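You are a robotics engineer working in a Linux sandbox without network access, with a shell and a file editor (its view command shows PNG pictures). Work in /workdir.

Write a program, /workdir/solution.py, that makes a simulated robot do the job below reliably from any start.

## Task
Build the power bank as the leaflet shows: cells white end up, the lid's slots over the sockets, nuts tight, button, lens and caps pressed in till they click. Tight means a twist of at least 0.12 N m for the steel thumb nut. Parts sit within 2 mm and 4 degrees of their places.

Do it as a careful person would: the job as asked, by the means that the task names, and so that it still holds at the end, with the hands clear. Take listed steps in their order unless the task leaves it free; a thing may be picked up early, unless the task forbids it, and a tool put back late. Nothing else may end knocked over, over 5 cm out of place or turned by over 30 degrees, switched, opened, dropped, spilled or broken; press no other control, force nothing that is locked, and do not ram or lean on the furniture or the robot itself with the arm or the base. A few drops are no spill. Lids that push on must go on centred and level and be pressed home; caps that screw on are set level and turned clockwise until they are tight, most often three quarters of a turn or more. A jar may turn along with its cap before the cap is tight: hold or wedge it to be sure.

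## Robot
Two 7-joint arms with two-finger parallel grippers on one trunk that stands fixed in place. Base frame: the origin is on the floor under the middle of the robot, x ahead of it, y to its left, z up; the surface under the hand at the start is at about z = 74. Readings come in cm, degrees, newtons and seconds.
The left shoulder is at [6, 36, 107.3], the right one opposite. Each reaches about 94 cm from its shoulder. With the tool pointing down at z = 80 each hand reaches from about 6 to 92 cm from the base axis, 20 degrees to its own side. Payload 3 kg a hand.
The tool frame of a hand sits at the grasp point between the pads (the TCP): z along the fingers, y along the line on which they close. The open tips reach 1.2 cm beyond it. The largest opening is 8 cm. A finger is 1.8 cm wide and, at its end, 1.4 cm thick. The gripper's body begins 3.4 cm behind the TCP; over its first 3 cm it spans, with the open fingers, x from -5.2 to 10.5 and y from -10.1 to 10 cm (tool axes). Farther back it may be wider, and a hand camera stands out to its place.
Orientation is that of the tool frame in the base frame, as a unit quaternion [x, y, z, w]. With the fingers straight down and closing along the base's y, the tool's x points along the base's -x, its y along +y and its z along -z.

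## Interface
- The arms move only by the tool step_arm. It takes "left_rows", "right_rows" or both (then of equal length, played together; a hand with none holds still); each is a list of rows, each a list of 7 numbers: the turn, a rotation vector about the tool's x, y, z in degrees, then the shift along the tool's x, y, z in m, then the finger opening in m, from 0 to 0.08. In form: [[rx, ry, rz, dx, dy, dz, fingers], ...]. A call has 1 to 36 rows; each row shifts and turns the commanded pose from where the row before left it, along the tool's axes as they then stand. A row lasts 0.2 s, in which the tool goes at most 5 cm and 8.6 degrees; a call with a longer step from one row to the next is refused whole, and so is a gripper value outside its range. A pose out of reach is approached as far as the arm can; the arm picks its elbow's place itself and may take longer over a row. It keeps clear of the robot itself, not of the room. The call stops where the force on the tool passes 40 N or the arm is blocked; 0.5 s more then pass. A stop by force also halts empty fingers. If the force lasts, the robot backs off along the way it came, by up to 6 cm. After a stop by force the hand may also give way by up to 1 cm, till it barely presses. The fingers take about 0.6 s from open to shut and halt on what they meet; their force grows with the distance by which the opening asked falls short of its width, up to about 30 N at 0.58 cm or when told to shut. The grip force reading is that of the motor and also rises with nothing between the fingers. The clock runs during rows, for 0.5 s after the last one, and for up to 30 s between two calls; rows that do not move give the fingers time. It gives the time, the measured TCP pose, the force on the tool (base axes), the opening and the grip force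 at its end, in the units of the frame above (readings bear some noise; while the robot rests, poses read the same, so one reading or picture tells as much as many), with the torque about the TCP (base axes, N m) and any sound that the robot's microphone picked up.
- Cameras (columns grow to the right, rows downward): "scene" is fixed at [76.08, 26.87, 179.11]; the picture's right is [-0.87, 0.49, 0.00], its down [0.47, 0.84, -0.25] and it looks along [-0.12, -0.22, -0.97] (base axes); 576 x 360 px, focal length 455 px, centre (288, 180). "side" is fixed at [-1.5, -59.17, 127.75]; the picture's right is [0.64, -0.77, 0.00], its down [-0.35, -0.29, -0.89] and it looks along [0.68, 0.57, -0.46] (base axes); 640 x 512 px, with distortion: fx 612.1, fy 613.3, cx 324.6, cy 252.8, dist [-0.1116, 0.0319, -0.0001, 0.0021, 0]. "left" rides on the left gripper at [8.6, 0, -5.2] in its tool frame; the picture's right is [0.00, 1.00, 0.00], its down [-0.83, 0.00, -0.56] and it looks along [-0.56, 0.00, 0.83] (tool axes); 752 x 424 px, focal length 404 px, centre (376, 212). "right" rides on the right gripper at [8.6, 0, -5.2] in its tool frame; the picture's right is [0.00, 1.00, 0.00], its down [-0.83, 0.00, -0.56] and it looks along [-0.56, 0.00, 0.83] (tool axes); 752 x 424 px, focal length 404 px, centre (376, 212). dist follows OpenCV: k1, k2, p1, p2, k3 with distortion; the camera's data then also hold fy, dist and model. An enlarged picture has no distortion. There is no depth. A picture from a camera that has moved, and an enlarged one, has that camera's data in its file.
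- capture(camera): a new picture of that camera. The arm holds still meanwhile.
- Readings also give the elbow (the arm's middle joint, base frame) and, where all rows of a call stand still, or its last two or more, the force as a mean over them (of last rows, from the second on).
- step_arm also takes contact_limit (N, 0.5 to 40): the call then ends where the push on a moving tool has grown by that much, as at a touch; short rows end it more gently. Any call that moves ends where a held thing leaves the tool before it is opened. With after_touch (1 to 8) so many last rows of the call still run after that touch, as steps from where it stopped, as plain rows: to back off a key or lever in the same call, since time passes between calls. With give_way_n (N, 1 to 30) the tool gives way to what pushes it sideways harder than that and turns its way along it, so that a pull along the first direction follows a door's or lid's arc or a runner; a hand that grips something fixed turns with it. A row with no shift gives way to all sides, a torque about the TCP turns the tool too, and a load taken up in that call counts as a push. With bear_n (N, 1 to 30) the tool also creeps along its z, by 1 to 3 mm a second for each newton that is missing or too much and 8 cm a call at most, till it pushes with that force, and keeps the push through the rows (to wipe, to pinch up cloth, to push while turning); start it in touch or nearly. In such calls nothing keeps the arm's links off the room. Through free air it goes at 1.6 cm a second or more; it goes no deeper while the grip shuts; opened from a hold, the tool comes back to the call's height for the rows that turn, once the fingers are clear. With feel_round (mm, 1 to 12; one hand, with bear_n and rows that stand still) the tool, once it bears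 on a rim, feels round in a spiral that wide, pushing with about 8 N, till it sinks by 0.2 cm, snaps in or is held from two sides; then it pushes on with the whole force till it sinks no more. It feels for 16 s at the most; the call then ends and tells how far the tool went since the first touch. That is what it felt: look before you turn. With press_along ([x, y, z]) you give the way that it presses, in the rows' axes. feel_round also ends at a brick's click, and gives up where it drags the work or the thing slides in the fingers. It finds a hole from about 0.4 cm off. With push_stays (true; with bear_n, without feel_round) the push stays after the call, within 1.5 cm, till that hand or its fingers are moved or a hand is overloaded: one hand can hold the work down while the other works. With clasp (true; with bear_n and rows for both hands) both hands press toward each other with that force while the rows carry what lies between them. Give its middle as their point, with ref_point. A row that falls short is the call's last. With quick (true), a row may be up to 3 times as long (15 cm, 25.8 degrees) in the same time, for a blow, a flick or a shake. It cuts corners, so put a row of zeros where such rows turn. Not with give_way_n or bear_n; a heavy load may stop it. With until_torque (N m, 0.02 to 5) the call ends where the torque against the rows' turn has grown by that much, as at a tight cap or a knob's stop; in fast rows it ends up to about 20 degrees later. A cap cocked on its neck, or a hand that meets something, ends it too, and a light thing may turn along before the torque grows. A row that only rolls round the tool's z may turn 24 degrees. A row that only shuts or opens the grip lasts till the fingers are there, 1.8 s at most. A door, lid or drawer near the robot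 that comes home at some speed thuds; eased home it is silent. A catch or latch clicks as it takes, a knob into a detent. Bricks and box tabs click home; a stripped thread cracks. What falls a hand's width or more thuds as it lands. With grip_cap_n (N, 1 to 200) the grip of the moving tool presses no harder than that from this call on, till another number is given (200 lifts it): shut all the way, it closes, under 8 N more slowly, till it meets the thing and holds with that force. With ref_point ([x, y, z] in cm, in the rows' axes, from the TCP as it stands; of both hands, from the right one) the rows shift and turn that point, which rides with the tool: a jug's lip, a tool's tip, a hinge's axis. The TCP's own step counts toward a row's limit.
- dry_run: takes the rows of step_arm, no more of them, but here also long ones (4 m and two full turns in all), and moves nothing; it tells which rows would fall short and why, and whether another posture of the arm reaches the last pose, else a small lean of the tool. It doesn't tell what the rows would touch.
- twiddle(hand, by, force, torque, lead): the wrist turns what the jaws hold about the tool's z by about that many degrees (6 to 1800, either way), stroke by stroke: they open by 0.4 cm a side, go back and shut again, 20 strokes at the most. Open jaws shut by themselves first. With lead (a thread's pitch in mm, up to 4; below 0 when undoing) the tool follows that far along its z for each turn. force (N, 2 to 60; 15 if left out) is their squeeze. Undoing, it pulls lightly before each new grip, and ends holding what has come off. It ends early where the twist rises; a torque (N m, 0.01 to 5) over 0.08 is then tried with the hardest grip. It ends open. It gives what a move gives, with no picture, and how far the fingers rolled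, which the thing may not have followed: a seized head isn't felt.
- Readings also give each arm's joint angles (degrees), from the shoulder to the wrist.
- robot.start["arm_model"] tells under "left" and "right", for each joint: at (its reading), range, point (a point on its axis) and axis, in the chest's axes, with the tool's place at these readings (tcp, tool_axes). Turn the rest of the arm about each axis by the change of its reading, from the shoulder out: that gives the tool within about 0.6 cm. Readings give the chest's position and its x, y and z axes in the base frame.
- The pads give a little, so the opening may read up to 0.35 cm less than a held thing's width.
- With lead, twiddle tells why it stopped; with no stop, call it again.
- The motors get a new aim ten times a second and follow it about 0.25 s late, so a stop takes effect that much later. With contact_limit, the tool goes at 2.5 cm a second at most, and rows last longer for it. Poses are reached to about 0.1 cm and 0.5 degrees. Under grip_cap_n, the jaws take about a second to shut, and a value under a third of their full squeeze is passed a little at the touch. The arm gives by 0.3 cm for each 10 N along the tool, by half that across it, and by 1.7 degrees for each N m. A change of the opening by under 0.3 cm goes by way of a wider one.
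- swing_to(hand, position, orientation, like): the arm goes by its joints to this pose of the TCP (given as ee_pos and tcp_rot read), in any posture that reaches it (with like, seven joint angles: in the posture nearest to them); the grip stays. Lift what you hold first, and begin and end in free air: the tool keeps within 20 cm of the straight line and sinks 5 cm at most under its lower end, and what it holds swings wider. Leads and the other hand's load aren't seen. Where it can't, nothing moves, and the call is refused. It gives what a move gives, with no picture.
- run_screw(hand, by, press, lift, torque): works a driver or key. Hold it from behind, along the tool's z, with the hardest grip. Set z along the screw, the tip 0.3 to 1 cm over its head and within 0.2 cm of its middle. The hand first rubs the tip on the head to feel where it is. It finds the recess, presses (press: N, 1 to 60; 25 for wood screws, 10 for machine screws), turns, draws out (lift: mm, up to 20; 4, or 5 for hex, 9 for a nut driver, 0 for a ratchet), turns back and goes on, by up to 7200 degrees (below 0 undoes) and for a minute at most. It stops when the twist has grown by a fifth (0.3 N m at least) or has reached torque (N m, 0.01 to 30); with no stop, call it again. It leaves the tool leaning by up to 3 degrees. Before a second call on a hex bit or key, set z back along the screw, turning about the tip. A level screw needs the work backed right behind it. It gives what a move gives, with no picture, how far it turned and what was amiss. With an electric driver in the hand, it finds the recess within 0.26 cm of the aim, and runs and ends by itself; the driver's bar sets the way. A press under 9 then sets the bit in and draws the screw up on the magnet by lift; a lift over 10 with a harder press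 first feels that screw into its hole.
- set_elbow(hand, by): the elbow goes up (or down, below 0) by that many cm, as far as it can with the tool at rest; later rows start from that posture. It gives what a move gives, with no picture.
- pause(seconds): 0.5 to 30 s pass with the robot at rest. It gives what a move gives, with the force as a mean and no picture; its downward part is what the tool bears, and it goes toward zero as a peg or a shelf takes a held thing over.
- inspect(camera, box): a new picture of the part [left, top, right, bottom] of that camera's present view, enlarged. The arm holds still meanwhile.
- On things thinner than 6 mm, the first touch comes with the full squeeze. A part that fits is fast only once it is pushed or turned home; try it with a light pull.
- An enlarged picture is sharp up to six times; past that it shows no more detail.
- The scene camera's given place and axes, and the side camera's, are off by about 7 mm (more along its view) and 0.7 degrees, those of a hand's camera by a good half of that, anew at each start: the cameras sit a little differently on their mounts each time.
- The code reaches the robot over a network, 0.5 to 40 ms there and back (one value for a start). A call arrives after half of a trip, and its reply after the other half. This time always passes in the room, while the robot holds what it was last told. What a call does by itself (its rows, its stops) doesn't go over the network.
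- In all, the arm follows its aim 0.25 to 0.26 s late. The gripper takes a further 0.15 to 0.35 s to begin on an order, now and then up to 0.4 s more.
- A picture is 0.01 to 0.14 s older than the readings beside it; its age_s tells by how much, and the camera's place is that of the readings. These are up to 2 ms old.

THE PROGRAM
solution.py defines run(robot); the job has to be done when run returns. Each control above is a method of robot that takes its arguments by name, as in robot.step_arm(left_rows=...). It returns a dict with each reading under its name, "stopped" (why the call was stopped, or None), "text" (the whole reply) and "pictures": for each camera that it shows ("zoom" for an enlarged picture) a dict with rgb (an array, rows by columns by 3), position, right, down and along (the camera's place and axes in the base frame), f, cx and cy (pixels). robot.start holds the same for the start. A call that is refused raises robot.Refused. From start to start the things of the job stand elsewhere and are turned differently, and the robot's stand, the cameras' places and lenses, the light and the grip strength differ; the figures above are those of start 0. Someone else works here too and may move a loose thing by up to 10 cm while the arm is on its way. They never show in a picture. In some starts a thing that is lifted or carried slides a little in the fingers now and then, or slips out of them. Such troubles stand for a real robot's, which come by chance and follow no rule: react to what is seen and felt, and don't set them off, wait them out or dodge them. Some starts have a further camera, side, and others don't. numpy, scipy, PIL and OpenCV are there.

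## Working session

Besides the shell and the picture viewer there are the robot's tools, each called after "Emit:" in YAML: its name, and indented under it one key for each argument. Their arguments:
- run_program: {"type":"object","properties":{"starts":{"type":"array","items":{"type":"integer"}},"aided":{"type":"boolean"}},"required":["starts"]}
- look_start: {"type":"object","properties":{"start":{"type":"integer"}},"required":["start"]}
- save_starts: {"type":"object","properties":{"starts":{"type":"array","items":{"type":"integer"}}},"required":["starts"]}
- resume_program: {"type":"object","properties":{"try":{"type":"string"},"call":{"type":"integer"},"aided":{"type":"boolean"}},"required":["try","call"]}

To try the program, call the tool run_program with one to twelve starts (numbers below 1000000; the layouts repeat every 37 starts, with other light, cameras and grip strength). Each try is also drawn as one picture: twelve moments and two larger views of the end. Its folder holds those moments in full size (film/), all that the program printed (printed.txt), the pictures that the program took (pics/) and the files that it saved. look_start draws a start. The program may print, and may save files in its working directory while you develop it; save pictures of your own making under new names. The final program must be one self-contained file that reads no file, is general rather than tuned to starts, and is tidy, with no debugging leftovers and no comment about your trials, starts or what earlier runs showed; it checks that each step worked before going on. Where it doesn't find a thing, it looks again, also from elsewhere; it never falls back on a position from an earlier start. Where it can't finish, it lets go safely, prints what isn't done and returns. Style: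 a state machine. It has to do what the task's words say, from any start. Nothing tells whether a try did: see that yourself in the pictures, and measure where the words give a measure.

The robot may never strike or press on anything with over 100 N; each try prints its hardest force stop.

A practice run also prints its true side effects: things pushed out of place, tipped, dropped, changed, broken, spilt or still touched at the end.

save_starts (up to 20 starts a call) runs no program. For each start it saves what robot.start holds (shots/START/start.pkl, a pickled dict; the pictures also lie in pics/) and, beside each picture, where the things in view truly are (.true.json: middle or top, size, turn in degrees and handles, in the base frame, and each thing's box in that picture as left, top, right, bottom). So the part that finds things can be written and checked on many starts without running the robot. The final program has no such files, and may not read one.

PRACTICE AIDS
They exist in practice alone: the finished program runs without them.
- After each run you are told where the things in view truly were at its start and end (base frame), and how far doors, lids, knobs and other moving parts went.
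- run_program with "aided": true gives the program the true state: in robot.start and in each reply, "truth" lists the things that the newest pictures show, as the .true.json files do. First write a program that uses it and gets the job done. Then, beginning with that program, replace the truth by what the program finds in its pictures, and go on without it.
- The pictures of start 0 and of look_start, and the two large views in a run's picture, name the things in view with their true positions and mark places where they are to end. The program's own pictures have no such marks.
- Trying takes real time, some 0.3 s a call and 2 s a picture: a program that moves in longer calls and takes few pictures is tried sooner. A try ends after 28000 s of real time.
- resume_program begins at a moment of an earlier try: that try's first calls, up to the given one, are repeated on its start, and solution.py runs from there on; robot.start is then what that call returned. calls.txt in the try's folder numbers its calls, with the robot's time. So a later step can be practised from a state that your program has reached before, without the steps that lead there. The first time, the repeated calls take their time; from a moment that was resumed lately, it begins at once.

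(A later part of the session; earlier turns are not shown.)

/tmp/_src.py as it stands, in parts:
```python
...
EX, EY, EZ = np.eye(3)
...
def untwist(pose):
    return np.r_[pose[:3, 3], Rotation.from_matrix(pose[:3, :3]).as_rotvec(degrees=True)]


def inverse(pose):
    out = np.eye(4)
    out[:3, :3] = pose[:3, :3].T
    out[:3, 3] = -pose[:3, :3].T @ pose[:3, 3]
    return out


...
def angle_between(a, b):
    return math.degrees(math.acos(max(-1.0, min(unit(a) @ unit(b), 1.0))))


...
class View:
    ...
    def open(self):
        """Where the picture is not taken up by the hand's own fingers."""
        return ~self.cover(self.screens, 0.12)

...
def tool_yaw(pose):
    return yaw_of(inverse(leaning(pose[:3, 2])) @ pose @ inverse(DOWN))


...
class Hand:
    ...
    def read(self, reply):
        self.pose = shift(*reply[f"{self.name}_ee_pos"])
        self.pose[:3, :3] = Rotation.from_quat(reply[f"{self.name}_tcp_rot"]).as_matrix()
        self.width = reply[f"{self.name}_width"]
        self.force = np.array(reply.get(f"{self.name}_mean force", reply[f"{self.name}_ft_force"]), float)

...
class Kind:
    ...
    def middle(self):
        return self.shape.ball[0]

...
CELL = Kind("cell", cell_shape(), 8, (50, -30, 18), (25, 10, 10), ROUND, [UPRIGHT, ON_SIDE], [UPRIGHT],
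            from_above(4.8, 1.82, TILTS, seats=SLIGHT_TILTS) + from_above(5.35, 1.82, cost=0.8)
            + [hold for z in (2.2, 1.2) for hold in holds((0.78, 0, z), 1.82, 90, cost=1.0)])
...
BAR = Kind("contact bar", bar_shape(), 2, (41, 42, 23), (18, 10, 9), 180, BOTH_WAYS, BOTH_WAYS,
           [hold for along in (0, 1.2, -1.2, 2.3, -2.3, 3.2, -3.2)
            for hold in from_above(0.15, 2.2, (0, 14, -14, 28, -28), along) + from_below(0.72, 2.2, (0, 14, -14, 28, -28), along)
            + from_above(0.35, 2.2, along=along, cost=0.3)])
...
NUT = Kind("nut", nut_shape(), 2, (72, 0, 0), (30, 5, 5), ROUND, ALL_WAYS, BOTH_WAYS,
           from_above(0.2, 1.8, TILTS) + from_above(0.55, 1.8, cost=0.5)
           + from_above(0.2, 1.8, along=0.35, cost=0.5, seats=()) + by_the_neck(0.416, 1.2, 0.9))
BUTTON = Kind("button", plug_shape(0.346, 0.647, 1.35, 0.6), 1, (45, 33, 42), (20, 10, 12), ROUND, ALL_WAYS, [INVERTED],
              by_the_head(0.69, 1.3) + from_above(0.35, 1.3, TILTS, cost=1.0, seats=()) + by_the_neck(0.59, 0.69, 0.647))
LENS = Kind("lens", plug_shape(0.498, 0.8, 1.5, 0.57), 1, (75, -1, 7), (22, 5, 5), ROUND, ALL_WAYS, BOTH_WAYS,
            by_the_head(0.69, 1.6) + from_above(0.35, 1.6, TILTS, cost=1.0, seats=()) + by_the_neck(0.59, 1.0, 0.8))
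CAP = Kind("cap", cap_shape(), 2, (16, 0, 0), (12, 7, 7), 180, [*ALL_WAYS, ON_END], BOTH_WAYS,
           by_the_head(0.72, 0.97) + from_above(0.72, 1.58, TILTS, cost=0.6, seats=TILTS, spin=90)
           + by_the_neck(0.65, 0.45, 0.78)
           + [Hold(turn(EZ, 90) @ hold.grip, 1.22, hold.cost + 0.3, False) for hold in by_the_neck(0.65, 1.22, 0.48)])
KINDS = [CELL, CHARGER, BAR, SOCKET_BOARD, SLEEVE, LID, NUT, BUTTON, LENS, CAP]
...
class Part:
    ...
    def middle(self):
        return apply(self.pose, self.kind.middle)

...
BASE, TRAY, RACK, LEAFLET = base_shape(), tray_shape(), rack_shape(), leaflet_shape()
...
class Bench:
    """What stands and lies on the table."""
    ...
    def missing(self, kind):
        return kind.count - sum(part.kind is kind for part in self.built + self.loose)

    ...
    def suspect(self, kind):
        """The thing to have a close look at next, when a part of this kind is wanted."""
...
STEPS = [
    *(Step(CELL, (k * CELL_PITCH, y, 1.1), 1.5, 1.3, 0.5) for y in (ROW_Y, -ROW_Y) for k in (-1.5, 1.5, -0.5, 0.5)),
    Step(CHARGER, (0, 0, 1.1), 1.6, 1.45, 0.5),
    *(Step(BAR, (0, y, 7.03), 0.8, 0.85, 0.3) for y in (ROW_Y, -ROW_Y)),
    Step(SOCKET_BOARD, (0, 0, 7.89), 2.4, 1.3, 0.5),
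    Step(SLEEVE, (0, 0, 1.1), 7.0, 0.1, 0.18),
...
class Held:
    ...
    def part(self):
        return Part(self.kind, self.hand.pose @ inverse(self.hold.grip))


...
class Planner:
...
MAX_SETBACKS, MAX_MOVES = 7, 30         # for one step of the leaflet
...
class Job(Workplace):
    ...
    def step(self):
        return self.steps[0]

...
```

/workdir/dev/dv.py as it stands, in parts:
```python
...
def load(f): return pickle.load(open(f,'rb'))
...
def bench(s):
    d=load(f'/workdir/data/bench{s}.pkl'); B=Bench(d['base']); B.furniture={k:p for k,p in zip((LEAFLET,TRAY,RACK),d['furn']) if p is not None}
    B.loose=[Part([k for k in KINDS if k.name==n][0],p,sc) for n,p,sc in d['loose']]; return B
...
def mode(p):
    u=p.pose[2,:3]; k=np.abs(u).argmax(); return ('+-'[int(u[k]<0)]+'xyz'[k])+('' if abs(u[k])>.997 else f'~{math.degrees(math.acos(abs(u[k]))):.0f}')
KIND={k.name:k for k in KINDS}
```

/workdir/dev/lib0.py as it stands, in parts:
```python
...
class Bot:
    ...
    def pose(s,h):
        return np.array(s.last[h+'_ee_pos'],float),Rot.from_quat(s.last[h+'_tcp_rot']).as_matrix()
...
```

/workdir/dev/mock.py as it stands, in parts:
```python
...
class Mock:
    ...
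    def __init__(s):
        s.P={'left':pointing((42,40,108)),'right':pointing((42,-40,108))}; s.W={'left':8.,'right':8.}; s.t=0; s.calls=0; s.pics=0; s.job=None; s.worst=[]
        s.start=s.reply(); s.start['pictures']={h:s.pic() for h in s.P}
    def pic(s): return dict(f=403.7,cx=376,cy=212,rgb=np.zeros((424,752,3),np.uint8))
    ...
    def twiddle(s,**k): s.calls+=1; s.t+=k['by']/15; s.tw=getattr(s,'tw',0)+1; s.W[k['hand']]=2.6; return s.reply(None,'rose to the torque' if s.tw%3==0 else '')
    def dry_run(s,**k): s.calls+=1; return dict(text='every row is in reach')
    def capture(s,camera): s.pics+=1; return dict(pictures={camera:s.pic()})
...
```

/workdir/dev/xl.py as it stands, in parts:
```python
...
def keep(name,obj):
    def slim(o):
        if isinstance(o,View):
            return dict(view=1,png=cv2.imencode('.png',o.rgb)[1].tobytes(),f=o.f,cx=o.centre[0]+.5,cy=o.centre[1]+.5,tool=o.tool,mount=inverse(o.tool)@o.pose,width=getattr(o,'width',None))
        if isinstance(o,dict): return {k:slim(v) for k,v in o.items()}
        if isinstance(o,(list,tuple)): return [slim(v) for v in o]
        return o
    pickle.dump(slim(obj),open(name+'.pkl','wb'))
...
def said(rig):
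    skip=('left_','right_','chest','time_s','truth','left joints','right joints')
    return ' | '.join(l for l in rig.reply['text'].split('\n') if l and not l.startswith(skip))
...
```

```bash
cd /workdir; cat > dev/dbg.py <<'EOF'
# ---- debug wrapper ----
import io,resource,traceback,os
class Spy:
    def __init__(s,robot,n=0): s.robot=robot; s.start=robot.start; s.Refused=robot.Refused; s.n=n; s.t=robot.start.get('time_s',0)
    def __getattr__(s,name):
        def f(**k):
            s.n+=1
            try: r=getattr(s.robot,name)(**k)
            except s.Refused as e: note(f'   #{s.n} {name} REFUSED {e}'); raise
            s.t=r.get('time_s',s.t)
            if 'truth' in r and r['truth']: s.truth=r['truth']
            if name in('capture','inspect'): return r
            txt=' | '.join(l for l in r['text'].split('\n') if l and not l.startswith(('left_','right_','chest','time_s','truth','left joints','right joints')))
            txt=txt.replace("the force on the tool changed by as much as was asked; the commanded pose now lies on the row's line, as far along as the tool got",'TOUCH')
            if name=='dry_run':
                if 'every row is in reach' not in txt: note(f'   #{s.n} dry {txt[:260]}')
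                return r
            hs=[h for h in('left','right') if h+'_rows' in k or k.get('hand')==h]; o={a:b for a,b in k.items() if not a.endswith('_rows') and a!='hand'}
            d=[]
            for h in hs:
                H=getattr(JOB.rig,h); p=np.array(r[h+'_ee_pos'])
                d.append(f"{h[0].upper()}{len(k.get(h+'_rows',[]))} {p[0]:.2f},{p[1]:.2f},{p[2]-74:.2f} err{(p-H.aim[:3,3]).round(2)} F{np.round(r.get(h+'_mean force',r[h+'_ft_force']),1)} w{r[h+'_width']}")
            note(f"   #{s.n} {s.t:.0f}s {name[:4]} {' '.join(d)} {o or ''} {txt[:300]}")
            return r
        return f
def note(*a):
    with open('log.txt','a') as f: print(*a,file=f)
def globs():
    g={f'k{i}':k for i,k in enumerate(KINDS)}; g.update({f's{i}':k.shape for i,k in enumerate(KINDS)}); g.update({f'step{i}':s for i,s in enumerate(STEPS)})
    g.update(BASE=BASE,TRAY=TRAY,RACK=RACK,LEAFLET=LEAFLET); return g
def snap(J,state):
    ids={id(v):k for k,v in globs().items()}; ids.update({id(J.rig):'rig',id(J.rig.left):'left',id(J.rig.right):'right'})
    class P(pickle.Pickler):
        def persistent_id(s,o):
            if isinstance(o,type) and o.__name__ in globals() and globals()[o.__name__] is o and o.__module__==Job.__module__: return 'class:'+o.__name__
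            return ids.get(id(o))
        def reducer_override(s,o):
            if type(o).__module__==Job.__module__ and not isinstance(o,type):
                return (object.__new__,(type(o),),o.__dict__)
            return NotImplemented
    b=io.BytesIO(); d={k:v for k,v in J.__dict__.items() if k not in('rig','pictures','trouble') and not callable(v)}
    P(b).dump(dict(job=d,hands={h.name:{k:v for k,v in h.__dict__.items() if k!='rig'} for h in J.rig.hands}))
    with open('states.pkl','ab') as f: pickle.dump((J.rig.robot.n,state,b.getvalue()),f)
def unsnap(J,blob):
    g=globs(); g.update(rig=J.rig,left=J.rig.left,right=J.rig.right)
    class U(pickle.Unpickler):
        def persistent_load(s,k): return globals()[k[6:]] if k.startswith('class:') else g[k]
    d=U(io.BytesIO(blob)).load(); J.__dict__.update(d['job'])
    for h in J.rig.hands: h.__dict__.update(d['hands'][h.name])
def stream(path):
    with open(path,'rb') as f:
        while True:
            try: yield pickle.load(f)
            except EOFError: return
def shot(tag,views,kind,before,after,score):
    vs=[dict(view=1,png=cv2.imencode('.jpg',v.rgb,[1,96,cv2.IMWRITE_JPEG_SAMPLING_FACTOR,cv2.IMWRITE_JPEG_SAMPLING_FACTOR_444])[1].tobytes(),f=v.f,cx=v.centre[0]+.5,cy=v.centre[1]+.5,tool=v.tool,mount=inverse(v.tool)@v.pose,width=getattr(v,'width',8)) for v in views]
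    with open('looks.pkl','ab') as f: pickle.dump(dict(n=JOB.rig.robot.n,tag=tag,views=vs,kind=kind.name,before=before,after=after,score=score),f)
    note(f"  look#{JOB.rig.robot.n} {tag} {kind.name} score {score:.2f} moved",None if after is None else np.r_[after[:3,3]-before[:3,3],untwist(after@inverse(before))[3:]].round(2))
RECENT=[]
_pic2=Hand.picture
def _picture2(self,box=None):
    v=_pic2(self,box); RECENT.append(v); del RECENT[:-4]; return v
Hand.picture=_picture2
def pmode(p):
    u=p.pose[2,:3]; k=np.abs(u).argmax(); return ('+-'[int(u[k]<0)]+'xyz'[k])+('' if abs(u[k])>.997 else f'~{math.degrees(math.acos(abs(u[k]))):.0f}')
def mdesc(m): return f"{m.name}{m.hand.name[0].upper()}t{angle_between(m.tool[:3,2],-EZ):.0f}y{tool_yaw(m.tool):.0f}o{m.opening:.2f}^{m.rise:.2f}c{m.cost:.1f}"
_route=Planner.route
def route(self,starts,*a,**k):
    r=_route(self,starts,*a,**k); note('  route',r and (pmode(r[0].part),r[0].part.middle.round(2)),r and ' > '.join(map(mdesc,r))); return r
Planner.route=route
def run(robot):
    global JOB
    n=0
    if RESUME:
        n,sname,blob=[x for x in stream(f'/workdir/{RESUME[0]}/states.pkl') if x[0]==RESUME[1]][RESUME[2] if len(RESUME)>2 else -1]
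        fake=dict(f=403.7,cx=376,cy=212,rgb=np.zeros((424,752,3))); robot.start['pictures']=dict(left=fake,right=fake)
    J=JOB=Job(Spy(robot,n)); events=[]
    if RESUME:
        unsnap(J,blob)
        for h in J.rig.hands: h.read(robot.start)
    instrument(J)
    def wrapstate(name):
        f=getattr(J,name)
        def g():
            kn=J.step.kind.name if J.steps else ''
            note(f"== #{J.rig.robot.n} {J.rig.robot.t:.0f}s cpu{time.process_time():.0f} {name} {kn}({len(STEPS)-len(J.steps)})")
            if name in SNAPS: snap(J,name)
            try: return f()
            except Setback as e:
                note('!! SETBACK',e); events.append(f'#{J.rig.robot.n} {e}')
                if SKIP and 'no way' in str(e) and J.step.kind.small and not J.held: J.steps.pop(0); return J.choose
                raise
            except J.rig.robot.Refused as e: events.append(f'#{J.rig.robot.n} refused {e}'); raise
        g.__name__=name; setattr(J,name,g)
    for name in STATES:
        if hasattr(J,name): wrapstate(name)
    if RESUME: J.survey,first=getattr(J,sname),J.survey; old=J.survey; J.survey=lambda:(setattr(J,'survey',first),old)[1]
    try: J.run()
    except Exception: print(traceback.format_exc()[-900:])
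    print(f'{J.rig.robot.t:.0f}s calls {J.rig.robot.n} cpu {time.process_time():.0f} MB {resource.getrusage(0).ru_maxrss//1000}',*events[:8],sep='; ')
STATES='survey calibrate take_stock choose examine plan pick hand_over put_down drag push seat tighten press check find_lid recover let_go give_up finish report'.split()
SNAPS={'choose','plan','press','tighten','check','recover','finish','seat'}
def instrument(J):
    cal,ts,lih,hov,inp,fl=J.calibrate,J.take_stock,J.look_in_hand,J.hover,J.in_place,J.find_lid
    def take_stock():
        if not os.path.exists('out.pkl'): keep('out',dict(truth=J.rig.robot.start.get('truth'),survey=[dict(hand=h.name,full=w,tiles=t) for h,w,t in J.pictures],cal={h.name:dict(mount=h.mount,base=J.datum) for h in J.rig.hands}))
        s=ts(); B=J.bench; note('  stock',' '.join(f'{p.kind.name[:4]}{pmode(p)}@{p.middle[0]:.1f},{p.middle[1]:.1f}:{p.score:.2f}' for p in B.loose),'missing',[k.name for k in KINDS if B.missing(k)]); return s
    J.take_stock=take_stock
    def look_in_hand(helper=None):
        held=J.held; before=held.part.pose; r=lih(helper); shot('hand',RECENT[-2 if helper else -1:],held.kind,before,held.part.pose,r); return r
    J.look_in_hand=look_in_hand
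    global fit_part
    _fp=fit_part
    def hover():
        global fit_part
        def fp(views,kind,guess,*a,**k):
            r=_fp(views,kind,guess,*a,**k); shot('hover',views,kind,guess,r.pose,r.score); return r
        fit_part=fp
        try: return hov()
        finally: fit_part=_fp
    J.hover=hover
    def in_place(views,target,*a,**k):
        r=inp(views,target,*a,**k); shot('place',views,target.kind,target.pose,r and r.pose,r.score if r else 0); return r
    J.in_place=in_place
    _rep=Bench.replace
    def replace(B,suspect,part):
        shot('examine',RECENT[-2:],part.kind if part else suspect.kind,suspect.pose,part and part.pose,part.score if part else 0); return _rep(B,suspect,part)
    Bench.replace=replace
RESUME=None; SKIP=False
EOF
cat > dev/o.py <<'EOF'
SKIP=True; MAX_SETBACKS=2
EOF
dev/mk dev/dbg.py dev/o.py; cat /tmp/tplan.txt | tail -9
cat > /tmp/t.py <<'EOF'
import sys; sys.argv=['x']
exec(open('/workdir/dev/mock.py').read())
os.chdir('/tmp'); exec(open('/workdir/dev/xl.py').read()); exec(open('/workdir/dev/dbg.py').read())
for f in('log.txt','states.pkl','looks.pkl'):
    if os.path.exists(f): os.remove(f)
M=Mock()
def sv(self):
    M.job=self; self.bench=bench(189); self.datum=self.bench.base
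    for p in self.bench.loose: p.sure=p.kind not in(BAR,NUT,BUTTON,LENS,CAP)
    return self.choose
Job.survey=sv
_n=note
def note(*a):
    if a[0].startswith('=='): JOB.now=a[0].split()[4]
    _n(*a)
run(M)
S=list(stream('states.pkl')); print(len(S),len(S[20][2])); J=Job(Mock()); unsnap(J,S[20][2]); print(J.steps[0].kind.name,J.held,J.bench.loose[0].kind is CELL,J.looks)
EOF
OMP_NUM_THREADS=1 python3 /tmp/t.py 2>&1 | cut -c1-300; head -30 /tmp/log.txt
```

```text
2323 solution.py
194 nut+z:pickRt15>put_Rt15>pickR>seatR=4.8 **nut NONE [('+y~34', [95.7, 57.5, 74.9])] 5s
195 **cap NONE [('+z', [73.0, -4.2, 74.6])] 4s
196 **cell NONE [] **lens NONE [('-z', [73.6, -7.6, 74.7])] 4s
197 cont+z:dragR>pickR>seatR^0.32=17.4 **contact bar NONE [('+z', [79.8, -15.8, 74.4])] nut+z:pickL>put_L>pickR>seatR=4.0 5s
198 cell+z:pickLt42>put_Lt40>pickL>seatL^1.25=12.6 **lens NONE [('+y~34', [55.0, -30.2, 74.7])] **cap NONE [('+y', [74.1, -14.8, 74.5])] 5s
199 cell+z:pickL>put_L>pickR>seatR^1.25=8.4 **nut NONE [('+z', [66.9, 8.5, 74.6])] 5s
200 cell+z:pickL>put_L>pickR>seatR^1.25=8.3 cell+z:pickLt28>put_Lt28>pickR>seatR^1.25=11.3 **charging board NONE [('+z', [86.0, -27.0, 77.5])] slee+z:pickLt7>put_L>pickR>seatR=8.2 **lens NONE [('-z', [88.0, -15.6, 74.8])] cap+z:pickLt28>put_Lt28>pickR>seatR=9.6 4s
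202 cell+z:pickLt14>put_Lt7>pickR>seatR^1.25=9.3 cont+z~40:dragR>pickR>seatR^0.32=18.0 **contact bar NONE [('-z', [87.6, -24.0, 74.4])] butt-z:pickRt18>handLt90>seatLt15=9.1 lens-z:pickR>handLt90>put_L>pickR>seatR=7.1 cap+z:pickLt28>put_Lt28>pickR>seatR=9.4 5s
205 **cell NONE [] cont+z:dragR>pickRt14>put_Rt14>pickR>seatR^0.61=23.1 **nut NONE [('+y', [75.9, -54.1, 74.8])] **nut NONE [] 4s
The power bank is built.
1167s calls 497 cpu 15 MB 268
120 7763
cell None True Counter()
== #0 0s cpu0 survey cell(0)
== #0 0s cpu0 choose cell(0)
== #0 0s cpu0 plan cell(0)
  route ('+z', array([71.14, 38.12, 77.2 ])) pickLt0y-45o3.22^0.00c0.0 > seatLt0y-30o3.22^0.00c0.2
== #1 0s cpu1 pick cell(0)
   #2 3s step L12 71.14,38.11,10.20 err[0. 0. 0.] F[0 0 0] w3.2199999999999998  
  look#3 hover cell score 0.90 moved [0. 0. 0. 0. 0. 0.]
   #4 4s step L3 71.14,38.11,10.20 err[0. 0. 0.] F[0 0 0] w3.2199999999999998  
   #5 6s step L8 71.14,38.11,6.39 err[0. 0. 0.] F[0 0 0] w3.2199999999999998 {'contact_limit': 4.0} 
   #6 8s step L5 71.14,38.11,5.89 err[0. 0. 0.] F[0 0 0] w3.2199999999999998 {'contact_limit': 4.0} 
   #7 8s step L1 71.14,38.11,5.89 err[0. 0. 0.] F[0 0 0] w1.77 {'grip_cap_n': 15.0} 
   #8 9s step L3 71.14,38.11,7.39 err[ 0.  0. -0.] F[0 0 0] w1.77  
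   #9 11s step L4 71.14,38.11,10.20 err[0. 0. 0.] F[0 0 0] w1.77  
  look#10 hand cell score 0.90 moved [-0.  0. -0. -0. -0. -0.]
== #10 11s cpu1 plan cell(0)
  route ('+z', array([70.66,  8.15, 78.41])) seatLt0y-30o3.22^0.00c0.2
== #11 11s cpu1 seat cell(0)
   #12 15s step L18 70.66,8.15,9.90 err[ 0.  0. -0.] F[0 0 0] w1.77  
  look#13 hand cell score 0.90 moved [-0.  0. -0.  0.  0. -0.]
   #14 16s step L5 70.66,8.15,8.85 err[ 0.  0. -0.] F[0 0 0] w1.77 {'contact_limit': 4.0} 
   #15 20s step L15 70.66,8.15,6.85 err[0. 0. 0.] F[0 0 0] w1.77 {'contact_limit': 4.0} 
   #16 21s step L3 70.66,8.15,6.85 err[0. 0. 0.] F[0 0 0] w3.2199999999999998  
   #17 22s step L2 70.66,8.15,7.85 err[0. 0. 0.] F[0 0 0] w3.2199999999999998  
   #18 23s step L4 70.66,8.15,10.85 err[0. 0. 0.] F[0 0 0] w3.2199999999999998  
== #18 23s cpu1 check cell(0)
  look#19 place cell score 0.90 moved [0. 0. 0. 0. 0. 0.]
== #19 23s cpu1 choose cell(1)
== #19 23s cpu1 plan cell(1)
  route ('+z', array([80.16, 29.07, 77.19])) pickLt0y-45o3.22^0.00c0.0 > seatLt0y0o3.22^0.00c0.4
== #20 23s cpu1 pick cell(1)
```

Emit:
run_program:
  starts: [222,226,227,201,203,204]
  aided: true

```text
start 222: the program ran to its end; ended at 474 s after 362 calls; force stops 0; side effects: none; picture: runs/037_start222/film.png
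truly, at the start (base frame, cm): lithium cell middle [56.5, 39.7, 77.2], turned 61.0 degrees; lithium cell middle [51.1, 18.5, 77.6], turned -53.0 degrees; lithium cell middle [50.4, 14.1, 77.6], turned -6.0 degrees; lithium cell middle [49.6, 9.8, 77.6], turned 41.0 degrees; lithium cell middle [69.9, 34.7, 77.2], turned 99.0 degrees; lithium cell middle [69.1, 23.9, 77.2], turned -17.0 degrees; lithium cell middle [55.1, 13.3, 77.6], turned -178.0 degrees; lithium cell middle [58.2, 2.9, 77.2], turned -129.0 degrees; upright charging board middle [76.2, -12.0, 77.4], turned -90.0 degrees; contact bar middle [60.7, -37.9, 74.4], turned 8.0 degrees; contact bar middle [81.7, -18.2, 74.4], turned 103.0 degrees; socket board middle [67.5, -12.0, 76.7], turned -90.0 degrees; aluminium sleeve middle [77.5, 24.6, 77.9], turned -53.0 degrees; power bank lid middle [74.5, -26.0, 76.5], turned -90.0 degrees; steel thumb nut middle [62.9, 18.7, 74.6], turned 131.0 degrees; steel thumb nut middle [39.2, -23.1, 74.6], turned -148.0 degrees
truly, at the end (base frame, cm): lithium cell middle [70.7, 6.0, 78.3], turned 16.0 degrees; lithium cell middle [67.4, 6.0, 78.3], turned -103.0 degrees; lithium cell middle [67.4, 1.8, 78.3], turned 49.0 degrees; lithium cell middle [67.4, 3.9, 78.3], turned 33.0 degrees; lithium cell middle [70.7, 8.2, 78.3], turned 100.0 degrees; lithium cell middle [70.7, 4.0, 78.3], turned -77.0 degrees; lithium cell middle [67.3, 8.1, 78.3], turned -93.0 degrees; lithium cell middle [70.7, 1.9, 78.3], turned -54.0 degrees; upright charging board middle [44.0, -1.1, 74.3], turned -90.0 degrees; contact bar middle [60.7, -37.9, 74.4], turned 8.0 degrees; contact bar middle [81.7, -18.2, 74.4], turned 103.0 degrees; socket board middle [67.5, -12.0, 76.7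], turned -90.0 degrees; aluminium sleeve middle [77.5, 24.6, 77.9], turned -53.0 degrees; power bank lid middle [74.5, -26.0, 76.5], turned -90.0 degrees; steel thumb nut middle [62.9, 18.7, 74.6], turned 131.0 degrees; steel thumb nut middle [39.2, -23.1, 74.6], turned -148.0 degrees
Stopped because no charging board is to be seen. Not put in: 1 x charging board, 2 x contact bar, 1 x socket board, 1 x sleeve, 1 x lid, 2 x nut, 1 x button, 1 x lens, 2 x cap.
474s calls 362 cpu 62 MB 394; #271 the right hand didn't get hold of the charging board; #322 there is no way to get the charging board to its place; #361 no charging board is to be seen

start 226: the program ran to its end; ended at 631 s after 488 calls; force stops 0; side effects: none; picture: runs/037_start226/film.png
truly, at the start (base frame, cm): lithium cell middle [71.1, 38.1, 77.2], turned 86.0 degrees; lithium cell middle [65.6, 28.2, 77.6], turned -51.0 degrees; lithium cell middle [65.0, 23.8, 77.6], turned -4.0 degrees; lithium cell middle [64.4, 19.5, 77.6], turned 43.0 degrees; lithium cell middle [80.1, 29.1, 77.2], turned 6.0 degrees; lithium cell middle [70.4, 27.5, 77.6], turned 137.0 degrees; lithium cell middle [69.8, 23.2, 77.6], turned -176.0 degrees; lithium cell middle [80.5, 7.6, 77.2], turned 56.0 degrees; upright charging board middle [76.2, -12.0, 77.4], turned -90.0 degrees; contact bar middle [61.4, 1.0, 74.4], turned 95.0 degrees; contact bar middle [63.4, -24.7, 75.8], turned 37.0 degrees; socket board middle [67.5, -12.0, 76.7], turned -90.0 degrees; aluminium sleeve middle [52.6, 12.7, 77.9], turned -148.0 degrees; power bank lid middle [74.5, -26.0, 76.5], turned -90.0 degrees; steel thumb nut middle [43.7, -14.3, 74.6], turned -123.0 degrees; steel thumb nut middle [36.2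, -18.1, 74.6], turned 180.0 degrees
truly, at the end (base frame, cm): lithium cell middle [70.7, 8.1, 78.3], turned 72.0 degrees; lithium cell middle [67.4, 8.1, 78.3], turned 2.0 degrees; lithium cell middle [67.4, 1.8, 78.3], turned 34.0 degrees; lithium cell middle [67.4, 6.0, 78.3], turned 162.0 degrees; lithium cell middle [70.6, 1.8, 78.3], turned -80.0 degrees; lithium cell middle [70.7, 6.0, 78.3], turned 101.0 degrees; lithium cell middle [70.7, 4.0, 78.3], turned 147.0 degrees; lithium cell middle [67.4, 3.9, 78.3], turned 161.0 degrees; upright charging board middle [38.2, 1.7, 74.3], turned -85.0 degrees; contact bar middle [61.4, 1.0, 74.4], turned 95.0 degrees; contact bar middle [63.4, -24.7, 75.8], turned 37.0 degrees; socket board middle [67.5, -12.0, 76.7], turned -90.0 degrees; aluminium sleeve middle [52.6, 12.7, 77.9], turned -148.0 degrees; power bank lid middle [74.5, -26.0, 76.5], turned -90.0 degrees; steel thumb nut middle [43.7, -14.3, 74.6], turned -123.0 degrees; steel thumb nut middle [36.2, -18.1, 74.6], turned 180.0 degrees
Stopped because there is no way to get the charging board to its place. Not put in: 1 x charging board, 2 x contact bar, 1 x socket board, 1 x sleeve, 1 x lid, 2 x nut, 1 x button, 1 x lens, 2 x cap.
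631s calls 488 cpu 76 MB 368; #274 the cell didn't come along: stopped in row 4 (left hand): the held thing left the tool; the commanded pose is now the measured one; #391 the right hand didn't get hold of the charging board; #435 the right hand didn't get hold of the charging board; #487 there is no way to get the charging board to its place

start 227: the program ran to its end; ended at 477 s after 366 calls; force stops 0; side effects: none; picture: runs/037_start227/film.png
truly, at the start (base frame, cm): lithium cell middle [72.6, 26.4, 77.2], turned 162.0 degrees; lithium cell middle [70.5, 11.8, 77.6], turned -41.0 degrees; lithium cell middle [70.7, 7.4, 77.6], turned 6.0 degrees; lithium cell middle [64.3, -1.9, 77.2], turned 29.0 degrees; lithium cell middle [68.6, 26.3, 77.2], turned 166.0 degrees; lithium cell middle [75.3, 11.9, 77.6], turned 147.0 degrees; lithium cell middle [82.6, 10.5, 77.2], turned -42.0 degrees; lithium cell middle [87.2, 8.8, 77.2], turned 125.0 degrees; upright charging board middle [86.2, -27.0, 77.4], turned -90.0 degrees; contact bar middle [50.1, -32.3, 74.4], turned -109.0 degrees; contact bar middle [87.9, -56.0, 74.4], turned -39.0 degrees; socket board middle [77.5, -27.0, 76.7], turned -90.0 degrees; aluminium sleeve middle [85.4, 23.0, 77.9], turned -148.0 degrees; power bank lid middle [84.5, -41.0, 76.5], turned -90.0 degrees; steel thumb nut middle [79.0, -36.4, 76.0], turned 63.0 degrees; steel thumb nut middle [57.2, -37.5, 74.6], turned -6.0 degrees
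truly, at the end (base frame, cm): lithium cell middle [52.0, -3.9, 77.2], turned 128.0 degrees; lithium cell middle [80.6, -9.0, 78.3], turned 2.0 degrees; lithium cell middle [80.6, -13.2, 78.3], turned -26.0 degrees; lithium cell middle [80.6, -6.9, 78.3], turned -61.0 degrees; lithium cell middle [68.6, 26.3, 77.2], turned 166.0 degrees; lithium cell middle [75.3, 11.9, 77.6], turned 147.0 degrees; lithium cell middle [82.6, 10.5, 77.2], turned -42.0 degrees; lithium cell middle [87.2, 8.8, 77.2], turned 125.0 degrees; upright charging board middle [86.2, -27.0, 77.4], turned -90.0 degrees; contact bar middle [50.1, -32.3, 74.4], turned -109.0 degrees; contact bar middle [87.9, -56.0, 74.4], turned -39.0 degrees; socket board middle [77.5, -27.0, 76.7], turned -90.0 degrees; aluminium sleeve middle [85.4, 23.0, 77.9], turned -148.0 degrees; power bank lid middle [84.5, -41.0, 76.5], turned -90.0 degrees; steel thumb nut middle [79.0, -36.4, 76.0], turned 63.0 degrees; steel thumb nut middle [57.2, -37.5, 74.6], turned -6.0 degrees
Stopped because the cell doesn't get to its place. Not put in: 5 x cell, 1 x charging board, 2 x contact bar, 1 x socket board, 1 x sleeve, 1 x lid, 2 x nut, 1 x button, 1 x lens, 2 x cap.
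477s calls 366 cpu 59 MB 404; #135 the left hand met something on its way down to the cell; #365 the cell doesn't get to its place

start 201: the program ran to its end; ended at 561 s after 437 calls; force stops 0; side effects: none; picture: runs/037_start201/film.png
truly, at the start (base frame, cm): lithium cell middle [46.2, 34.4, 77.2], turned 115.0 degrees; lithium cell middle [42.5, 27.7, 77.2], turned -7.0 degrees; lithium cell middle [60.3, 25.4, 77.6], turned 5.0 degrees; lithium cell middle [60.4, 21.0, 77.6], turned 52.0 degrees; lithium cell middle [52.9, 32.1, 77.2], turned 5.0 degrees; lithium cell middle [74.7, 24.4, 77.2], turned -90.0 degrees; lithium cell middle [65.1, 25.5, 77.6], turned -167.0 degrees; lithium cell middle [79.3, 16.4, 77.2], turned 116.0 degrees; upright charging board middle [76.2, -12.0, 77.4], turned -90.0 degrees; contact bar middle [56.7, -19.2, 75.8], turned 132.0 degrees; contact bar middle [48.7, -26.7, 74.4], turned 11.0 degrees; socket board middle [67.5, -12.0, 76.7], turned -90.0 degrees; aluminium sleeve middle [79.7, 38.4, 77.9], turned -168.0 degrees; power bank lid middle [74.5, -26.0, 76.5], turned -90.0 degrees; steel thumb nut middle [85.5, -23.4, 74.6], turned 180.0 degrees; steel thumb nut middle [59.0, 9.0, 74.6], turned -132.0 degrees
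truly, at the end (base frame, cm): lithium cell middle [70.6, 1.8, 78.3], turned 34.0 degrees; lithium cell middle [70.6, 8.1, 78.3], turned 23.0 degrees; lithium cell middle [67.3, 6.0, 78.3], turned -56.0 degrees; lithium cell middle [67.4, 1.8, 78.3], turned 96.0 degrees; lithium cell middle [70.6, 6.0, 78.3], turned -34.0 degrees; lithium cell middle [70.6, 3.9, 78.3], turned -119.0 degrees; lithium cell middle [67.3, 3.9, 78.3], turned 175.0 degrees; lithium cell middle [67.3, 8.1, 78.3], turned 177.0 degrees; upright charging board middle [41.0, -9.6, 74.3], turned -100.0 degrees; contact bar middle [56.7, -19.2, 75.8], turned 132.0 degrees; contact bar middle [48.7, -26.7, 74.4], turned 11.0 degrees; socket board middle [67.5, -12.0, 76.7], turned -90.0 degrees; aluminium sleeve middle [79.7, 38.4, 77.9], turned -168.0 degrees; power bank lid middle [74.5, -26.0, 76.5], turned -90.0 degrees; steel thumb nut middle [85.5, -23.4, 74.6], turned 180.0 degrees; steel thumb nut middle [59.0, 9.0, 74.6], turned -132.0 degrees
Stopped because there is no way to get the charging board to its place. Not put in: 1 x charging board, 2 x contact bar, 1 x socket board, 1 x sleeve, 1 x lid, 2 x nut, 1 x button, 1 x lens, 2 x cap.
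561s calls 437 cpu 89 MB 360; #93 the cell didn't come along: stopped in row 4 (left hand): the held thing left the tool; the commanded pose is now the measured one; #357 there is no way to get the charging board to its place; #401 there is no way to get the charging board to its place; #435 there is no way to get the charging board to its place

start 203: the program ran to its end; ended at 471 s after 361 calls; force stops 0; side effects: none; picture: runs/037_start203/film.png
truly, at the start (base frame, cm): lithium cell middle [47.5, 32.7, 77.2], turned -51.0 degrees; lithium cell middle [62.0, 28.2, 77.6], turned -43.0 degrees; lithium cell middle [51.3, 23.3, 77.2], turned 123.0 degrees; lithium cell middle [55.7, 13.4, 77.2], turned -63.0 degrees; lithium cell middle [71.1, 40.8, 77.2], turned 156.0 degrees; lithium cell middle [66.8, 28.2, 77.6], turned 145.0 degrees; lithium cell middle [66.8, 23.8, 77.6], turned -168.0 degrees; lithium cell middle [77.3, 21.0, 77.2], turned 117.0 degrees; upright charging board middle [76.2, -12.0, 77.4], turned -90.0 degrees; contact bar middle [79.1, 4.0, 74.4], turned 128.0 degrees; contact bar middle [46.4, -13.8, 74.4], turned -63.0 degrees; socket board middle [67.5, -12.0, 76.7], turned -90.0 degrees; aluminium sleeve middle [77.6, 27.5, 77.9], turned 9.0 degrees; power bank lid middle [74.5, -26.0, 76.5], turned -90.0 degrees; steel thumb nut middle [73.7, -3.4, 74.6], turned -147.0 degrees; steel thumb nut middle [41.5, -24.1, 74.6], turned 61.0 degrees
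truly, at the end (base frame, cm): lithium cell middle [70.7, 6.0, 78.3], turned -97.0 degrees; lithium cell middle [67.4, 4.0, 78.3], turned -60.0 degrees; lithium cell middle [70.6, 8.2, 78.3], turned 4.0 degrees; lithium cell middle [70.7, 4.0, 78.3], turned -78.0 degrees; lithium cell middle [70.7, 1.8, 78.3], turned 67.0 degrees; lithium cell middle [67.4, 1.8, 78.3], turned 175.0 degrees; lithium cell middle [67.4, 8.2, 78.3], turned -108.0 degrees; lithium cell middle [67.4, 6.1, 78.3], turned 45.0 degrees; upright charging board middle [51.1, 1.7, 74.3], turned -88.0 degrees; contact bar middle [79.1, 4.0, 74.4], turned 128.0 degrees; contact bar middle [46.4, -13.8, 74.4], turned -63.0 degrees; socket board middle [67.5, -12.0, 76.7], turned -90.0 degrees; aluminium sleeve middle [77.6, 27.5, 77.9], turned 9.0 degrees; power bank lid middle [74.5, -26.0, 76.5], turned -90.0 degrees; steel thumb nut middle [73.7, -3.4, 74.6], turned -147.0 degrees; steel thumb nut middle [41.5, -24.1, 74.6], turned 61.0 degrees
Stopped because there is no way to get the charging board to its place. Not put in: 1 x charging board, 2 x contact bar, 1 x socket board, 1 x sleeve, 1 x lid, 2 x nut, 1 x button, 1 x lens, 2 x cap.
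471s calls 361 cpu 63 MB 367; #286 there is no way to get the charging board to its place; #325 there is no way to get the charging board to its place; #359 there is no way to get the charging board to its place

start 204: the program ran to its end; ended at 133 s after 107 calls; force stops 0; side effects: none; picture: runs/037_start204/film.png
truly, at the start (base frame, cm): lithium cell middle [57.1, 29.0, 77.2], turned 167.0 degrees; lithium cell middle [65.5, 21.7, 77.6], turned -43.0 degrees; lithium cell middle [54.6, 8.5, 77.2], turned 101.0 degrees; lithium cell middle [52.7, 1.7, 77.2], turned 116.0 degrees; lithium cell middle [77.7, 36.0, 77.2], turned 50.0 degrees; lithium cell middle [77.2, 29.2, 77.2], turned 19.0 degrees; lithium cell middle [70.3, 17.3, 77.6], turned -168.0 degrees; lithium cell middle [70.3, 12.9, 77.6], turned -121.0 degrees; upright charging board middle [78.1, -20.3, 77.4], turned -98.0 degrees; contact bar middle [57.3, -31.9, 75.8], turned 117.0 degrees; contact bar middle [59.2, -14.6, 75.8], turned -106.0 degrees; socket board middle [69.5, -19.0, 76.7], turned -98.0 degrees; aluminium sleeve middle [48.4, 28.3, 77.9], turned -84.0 degrees; power bank lid middle [74.4, -33.9, 76.5], turned -98.0 degrees; steel thumb nut middle [61.1, -6.1, 74.6], turned -87.0 degrees; steel thumb nut middle [70.1, -25.9, 76.0], turned 162.0 degrees
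truly, at the end (base frame, cm): lithium cell middle [57.1, 29.0, 77.2], turned 167.0 degrees; lithium cell middle [65.5, 21.7, 77.6], turned -43.0 degrees; lithium cell middle [54.6, 8.5, 77.2], turned 101.0 degrees; lithium cell middle [52.7, 1.7, 77.2], turned 116.0 degrees; lithium cell middle [46.9, -8.9, 77.2], turned 5.0 degrees; lithium cell middle [77.2, 29.2, 77.2], turned 19.0 degrees; lithium cell middle [70.3, 17.3, 77.6], turned -168.0 degrees; lithium cell middle [70.3, 12.9, 77.6], turned -121.0 degrees; upright charging board middle [78.1, -20.3, 77.4], turned -98.0 degrees; contact bar middle [57.3, -31.9, 75.8], turned 117.0 degrees; contact bar middle [59.2, -14.6, 75.8], turned -106.0 degrees; socket board middle [69.5, -19.0, 76.7], turned -98.0 degrees; aluminium sleeve middle [48.4, 28.3, 77.9], turned -84.0 degrees; power bank lid middle [74.4, -33.9, 76.5], turned -98.0 degrees; steel thumb nut middle [61.1, -6.1, 74.6], turned -87.0 degrees; steel thumb nut middle [70.1, -25.9, 76.0], turned 162.0 degrees
Stopped because the cell doesn't get to its place. Not put in: 8 x cell, 1 x charging board, 2 x contact bar, 1 x socket board, 1 x sleeve, 1 x lid, 2 x nut, 1 x button, 1 x lens, 2 x cap.
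133s calls 107 cpu 44 MB 456
```

```bash
cd /workdir; grep -n "charging board(8)" runs/037_start203/log.txt | head -3; awk '/charging board\(8\)/{f=1} f' runs/037_start203/log.txt | head -42 | cut -c1-260; echo; awk '/cell\(0\)/{f=1} f' runs/037_start204/log.txt | grep -A40 "== .*choose" | head -50 | cut -c1-300
```

```text
286:== #269 358s cpu36 choose charging board(8)
287:== #269 358s cpu36 plan charging board(8)
289:== #270 358s cpu36 pick charging board(8)
== #269 358s cpu36 choose charging board(8)
== #269 358s cpu36 plan charging board(8)
  route ('+z', array([ 75.94, -12.03,  77.39])) pickRt3y90o1.55^0.00c1.4 > seatRt0y90o1.55^1.40c3.7
== #270 358s cpu36 pick charging board(8)
   #271 362s step L15 42.22,39.64,34.39 err[ 0.22 -0.36  0.39] F[-0.2  0.3  0.3] w3.25  
   #272 366s step R16 76.09,-12.07,10.44 err[-0.21 -0.05 -0.33] F[ 0.4  0.2 -0.4] w2.99  
  look#273 hover charging board score 0.94 moved [ 0.04 -0.    0.    0.    0.06  0.11]
   #274 367s step R3 76.24,-12.05,10.54 err[-0.11 -0.03 -0.23] F[ 0.2  0.4 -0. ] w1.59  
   #275 368s step R2 76.36,-11.99,10.81 err[0.01 0.03 0.04] F[ 0.3 -0.3 -0.8] w1.59  
   #276 370s step R7 76.37,-12.02,7.26 err[ 0.02  0.   -0.01] F[ 0.2 -0.4  0.5] w1.59 {'contact_limit': 4.0} 
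   #277 372s step R5 76.35,-11.99,6.78 err[0.   0.03 0.01] F[-0.2 -0.2  0.1] w1.59 {'contact_limit': 4.0} 
   #278 373s step R1 76.35,-11.99,6.79 err[0.   0.03 0.02] F[ 0.3  0.1 -0. ] w0.08 {'grip_cap_n': 15.0} 
   #279 374s step R3 76.35,-11.97,8.32 err[0.   0.05 0.05] F[-0.4 -0.5 -0.1] w0.08  
   #280 376s step R4 76.39,-12.02,10.78 err[0.04 0.   0.01] F[-0.2 -0.1 -0.2] w0.08  
  look#281 hand charging board score 0.87 moved [ 0.    0.01  0.06  0.56 -0.13  0.02]
== #281 376s cpu36 plan charging board(8)
  route None None
== #281 376s cpu36 let_go charging board(8)
   #282 380s step R17 48.04,2.13,18.21 err[0.04 0.13 0.21] F[ 0.4 -0.1 -0.4] w0.08  
   #283 384s step R36 48.15,2.02,12.19 err[0.15 0.02 8.42] F[-0.8  1.2  0. ] w0.0 {'contact_limit': 3.0} stopped in row 17 (right hand): the held thing left the tool; the commanded pose is now the measured one
   #284 385s step R3 48.14,2.02,12.19 err[-0.01  0.    0.  ] F[-0.1 -0.2  0. ] w1.4  
   #285 386s step R2 48.05,2.05,13.18 err[-0.1   0.03 -0.01] F[ 0.2 -0.3  0.7] w1.4  
   #286 388s step R8 48.15,1.89,22.10 err[ 0.   -0.13 -0.09] F[0.1 0.1 0.5] w1.4  
!! SETBACK there is no way to get the charging board to its place
== #286 388s cpu37 recover charging board(8)
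== #286 388s cpu37 survey charging board(8)
   #287 392s step R15 42.13,-39.96,34.02 err[0.13 0.04 0.02] F[-0.2 -0.9  0.1] w1.4  
   #288 398s step L30 34.93,26.04,37.98 err[ 0.24 -0.36  0.24] F[ 0.1 -0.  -0. ] w7.99 R30 34.71,-21.52,36.70 err[ 0.03 -0.05 -0.07] F[ 0.3  0.2 -0.2] w7.94  
   #299 400s step L7 52.95,23.95,37.87 err[ 0.26 -0.45  0.13] F[ 0.7 -0.4  0. ] w7.99 R7 52.71,-21.43,36.90 err[0.03 0.04 0.13] F[ 1.1  0.3 -0.1] w7.94  
   #310 403s step L7 71.08,23.91,38.03 err[ 0.39 -0.49  0.29] F[ 0.8  0.  -0. ] w7.99 R7 70.66,-20.30,36.79 err[-0.02  0.17  0.02] F[ 1.  -0.3  0.4] w7.94  
== #320 403s cpu37 take_stock charging board(8)
  stock lid+z@74.4,-26.0:0.94 sock+z@67.4,-12.0:0.72 slee+z@77.6,27.5:0.46 char+z@51.2,1.5:0.22 cont+z@46.4,-13.8:0.86 cont+z@79.1,4.0:0.83 cap+z@56.9,-41.3:0.96 cap-z@67.1,-2.7:0.81 butt-z@79.4,-36.8:0.73 lens-z@49.6,-27.4:0.67 nut-z@73.6,-3.4:0.64 nut+z@41.5
== #320 403s cpu52 choose charging board(8)
== #320 403s cpu52 examine charging board(8)
   #321 425s step R31 42.04,-39.87,34.03 err[0.04 0.13 0.03] F[-0.2  0.2  0. ] w7.94  
   #322 428s step L11 50.38,12.29,22.13 err[ 0.16 -0.3  -0.02] F[-0.4 -0.3 -0.3] w7.99  
   #324 433s step L21 41.75,7.23,18.59 err[ 0.29 -0.21  0.15] F[-0.  -0.3  0.2] w7.99  
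  look#325 examine charging board score 0.90 moved [-3.12 -0.04  0.36 63.77 73.95 65.57]
== #325 433s cpu53 choose charging board(8)
== #325 433s cpu53 plan charging board(8)
  route None None
!! SETBACK there is no way to get the charging board to its place

== #57 56s cpu32 choose cell(0)
== #57 56s cpu32 plan cell(0)
  route ('+z', array([77.7 , 36.08, 77.19])) pickLt0y-45o3.22^0.00c0.0 > seatLt0y-30o3.22^0.00c0.8
== #58 56s cpu32 pick cell(0)
   #59 87s step R16 41.91,-39.89,33.96 err[-0.09  0.11 -0.04] F[-0.4 -0.5 -0.1] w4.0  
   #60 90s step L13 77.40,36.28,10.29 err[-0.31  0.2   0.09] F[ 0.4 -0.3 -0.7] w3.21  
  look#61 hover cell score 1.00 moved [ 0.03 -0.07  0.05  0.    0.08  0.88]
   #62 92s step L3 77.45,36.21,10.29 err[-0.29  0.2   0.09] F[-0.2  0.1  0.1] w3.21  
   #63 92s step L2 77.80,36.06,10.17 err[ 0.06  0.05 -0.03] F[ 0.   0.5 -0.3] w3.21  
   #64 95s step L8 77.99,35.87,6.46 err[ 0.25 -0.14  0.02] F[-0.3 -0.4  0.3] w3.21 {'contact_limit': 4.0} 
   #65 96s step L5 78.02,35.86,6.00 err[ 0.28 -0.15  0.06] F[ 0.1 -0.1 -0. ] w3.21 {'contact_limit': 4.0} 
   #66 97s step L3 77.73,36.01,5.88 err[-0.01  0.   -0.06] F[-0.8 -0.2  0.1] w3.21 {'contact_limit': 4.0} 
   #67 99s step L1 77.73,36.01,5.89 err[-0.01  0.   -0.05] F[-0.1  0.  -0.2] w1.79 {'grip_cap_n': 15.0} 
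   #68 100s step L3 77.76,35.92,7.36 err[ 0.02 -0.09 -0.08] F[ 0.6  0.  -0.9] w1.79  
   #69 101s step L4 77.75,35.96,10.06 err[ 0.01 -0.05 -0.14] F[-0.   0.1 -0.2] w1.79  
  look#70 hand cell score 1.00 moved [-0.03 -0.01  0.02 -0.35  0.45  0.01]
== #70 101s cpu32 plan cell(0)
  route ('+z', array([75.66,  3.13, 78.43])) seatLt1y-45o3.22^0.03c0.9
   #71 dry left hand would fall short: row 3, 4, 5 (row 3: joint 1 at its end (1 is at the shoulder); short by 3.7 cm and 0.0 degrees; another posture of the arm reaches the last pose)
== #71 101s cpu32 plan cell(0)
  route ('+z', array([75.66,  3.13, 78.43])) seatLt1y-15o3.22^0.06c1.1
   #72 dry left hand would fall short: row 3, 4, 5 (row 3: joint 1 at its end (1 is at the shoulder); short by 4.0 cm and 3.0 degrees; another posture of the arm reaches the last pose)
== #72 101s cpu32 plan cell(0)
  route ('+z', array([75.66,  3.13, 78.43])) seatLt1y180o3.22^0.00c1.2
   #73 dry left hand would fall short: row 6, 7, 8 (row 6: joint 1 at its end (1 is at the shoulder); short by 3.7 cm and 15.0 degrees; another posture of the arm reaches the last pose)
== #73 101s cpu32 plan cell(0)
  route ('+z', array([75.66,  3.13, 78.43])) seatLt1y150o3.22^0.00c1.4
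   #74 dry left hand would fall short: row 7, 8, 9 (row 7: joint 1 at its end (1 is at the shoulder); short by 3.8 cm and 20.0 degrees; another posture of the arm reaches the last pose)
== #74 101s cpu33 plan cell(0)
  route ('+z', array([75.66,  3.13, 78.43])) seatLt1y15o2.72^0.34c2.7
   #75 dry left hand would fall short: row 4, 5, 6 (row 4: joint 1 at its end (1 is at the shoulder); short by 4.1 cm and 7.0 degrees; another posture of the arm reaches the last pose)
== #75 101s cpu33 plan cell(0)
  route ('+z', array([47.  , -9.  , 77.19])) put_downLt1y-90o3.22^0.00c3.1 > pickRt7y75o3.22^0.00c0.5 > seatRt7y-15o3.22^0.00c1.6
== #76 101s cpu33 put_down cell(0)
   #77 108s step L26 46.97,-8.92,14.84 err[-0.    0.08  0.02] F[ 0.1  0.1 -0.4] w1.79  
  look#78 hand cell score 1.00 moved [ 0.01 -0.03 -0.04  0.27 -0.05 -0.  ]
   #79 112s step L17 46.91,-8.95,6.39 err[-0.06 -0.01 -0.07] F[ 0.  -0.2  0.5] w1.79 {'contact_limit': 4.0} 
   #80 114s step L10 46.89,-8.94,5.91 err[-0.08  0.    0.3 ] F[ 0.2 -0.7  0.3] w1.79 {'contact_limit': 2.5} stopped in row 8 (left hand): TOUCH
   #81 115s step L3 46.89,-8.94,5.91 err[0. 0. 0.] F[0.  0.2 0. ] w3.24  
   #82 116s step L2 46.91,-8.87,6.91 err[0.02 0.07 0.  ] F[ 0.2 -0.6 -0.2] w3.24  
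   #83 117s step L4 46.88,-8.91,9.84 err[-0.01  0.03 -0.07] F[0.4 0.2 0.1] w3.24  
== #83 117s cpu33 choose cell(0)
== #83 117s cpu33 plan cell(0)
  route ('+z', array([54.56,  8.52, 77.21])) pickRt7y90o3.22^0.00c0.5 > seatRt7y-15o3.22^0.00c1.6
   #84 dry right hand would fall short: row 3, 4, 5, 6, 7 (row 3: the arm would meet the other arm; short by 4.9 cm and 9.0 degrees; no clear posture reaches the last pose from here; it does with the tool turned by [-30.0, 0.0, 0.0] degrees about the base axes)
== #84 117s cpu33 plan cell(0)
  route ('+z', array([46.92, -9.  , 77.19])) pickRt7y75o3.22^0.00c0.5 > seatRt7y-15o3.22^0.00c1.6
   #85 dry right hand would fall short: row 4, 5, 6 (row 4: the arm would meet the other arm; short by 11.2 cm and 23.0 degrees; no clear posture reaches the last pose from here; it does with the tool turned by [26.0, 15.0, 3.0] degrees about the base axes)
== #85 117s cpu34 plan cell(0)
  route ('+z', array([52.63,  1.75, 77.21])) pickRt7y90o3.22^0.00c0.6 > seatRt7y-15o3.22^0.00c1.6
```

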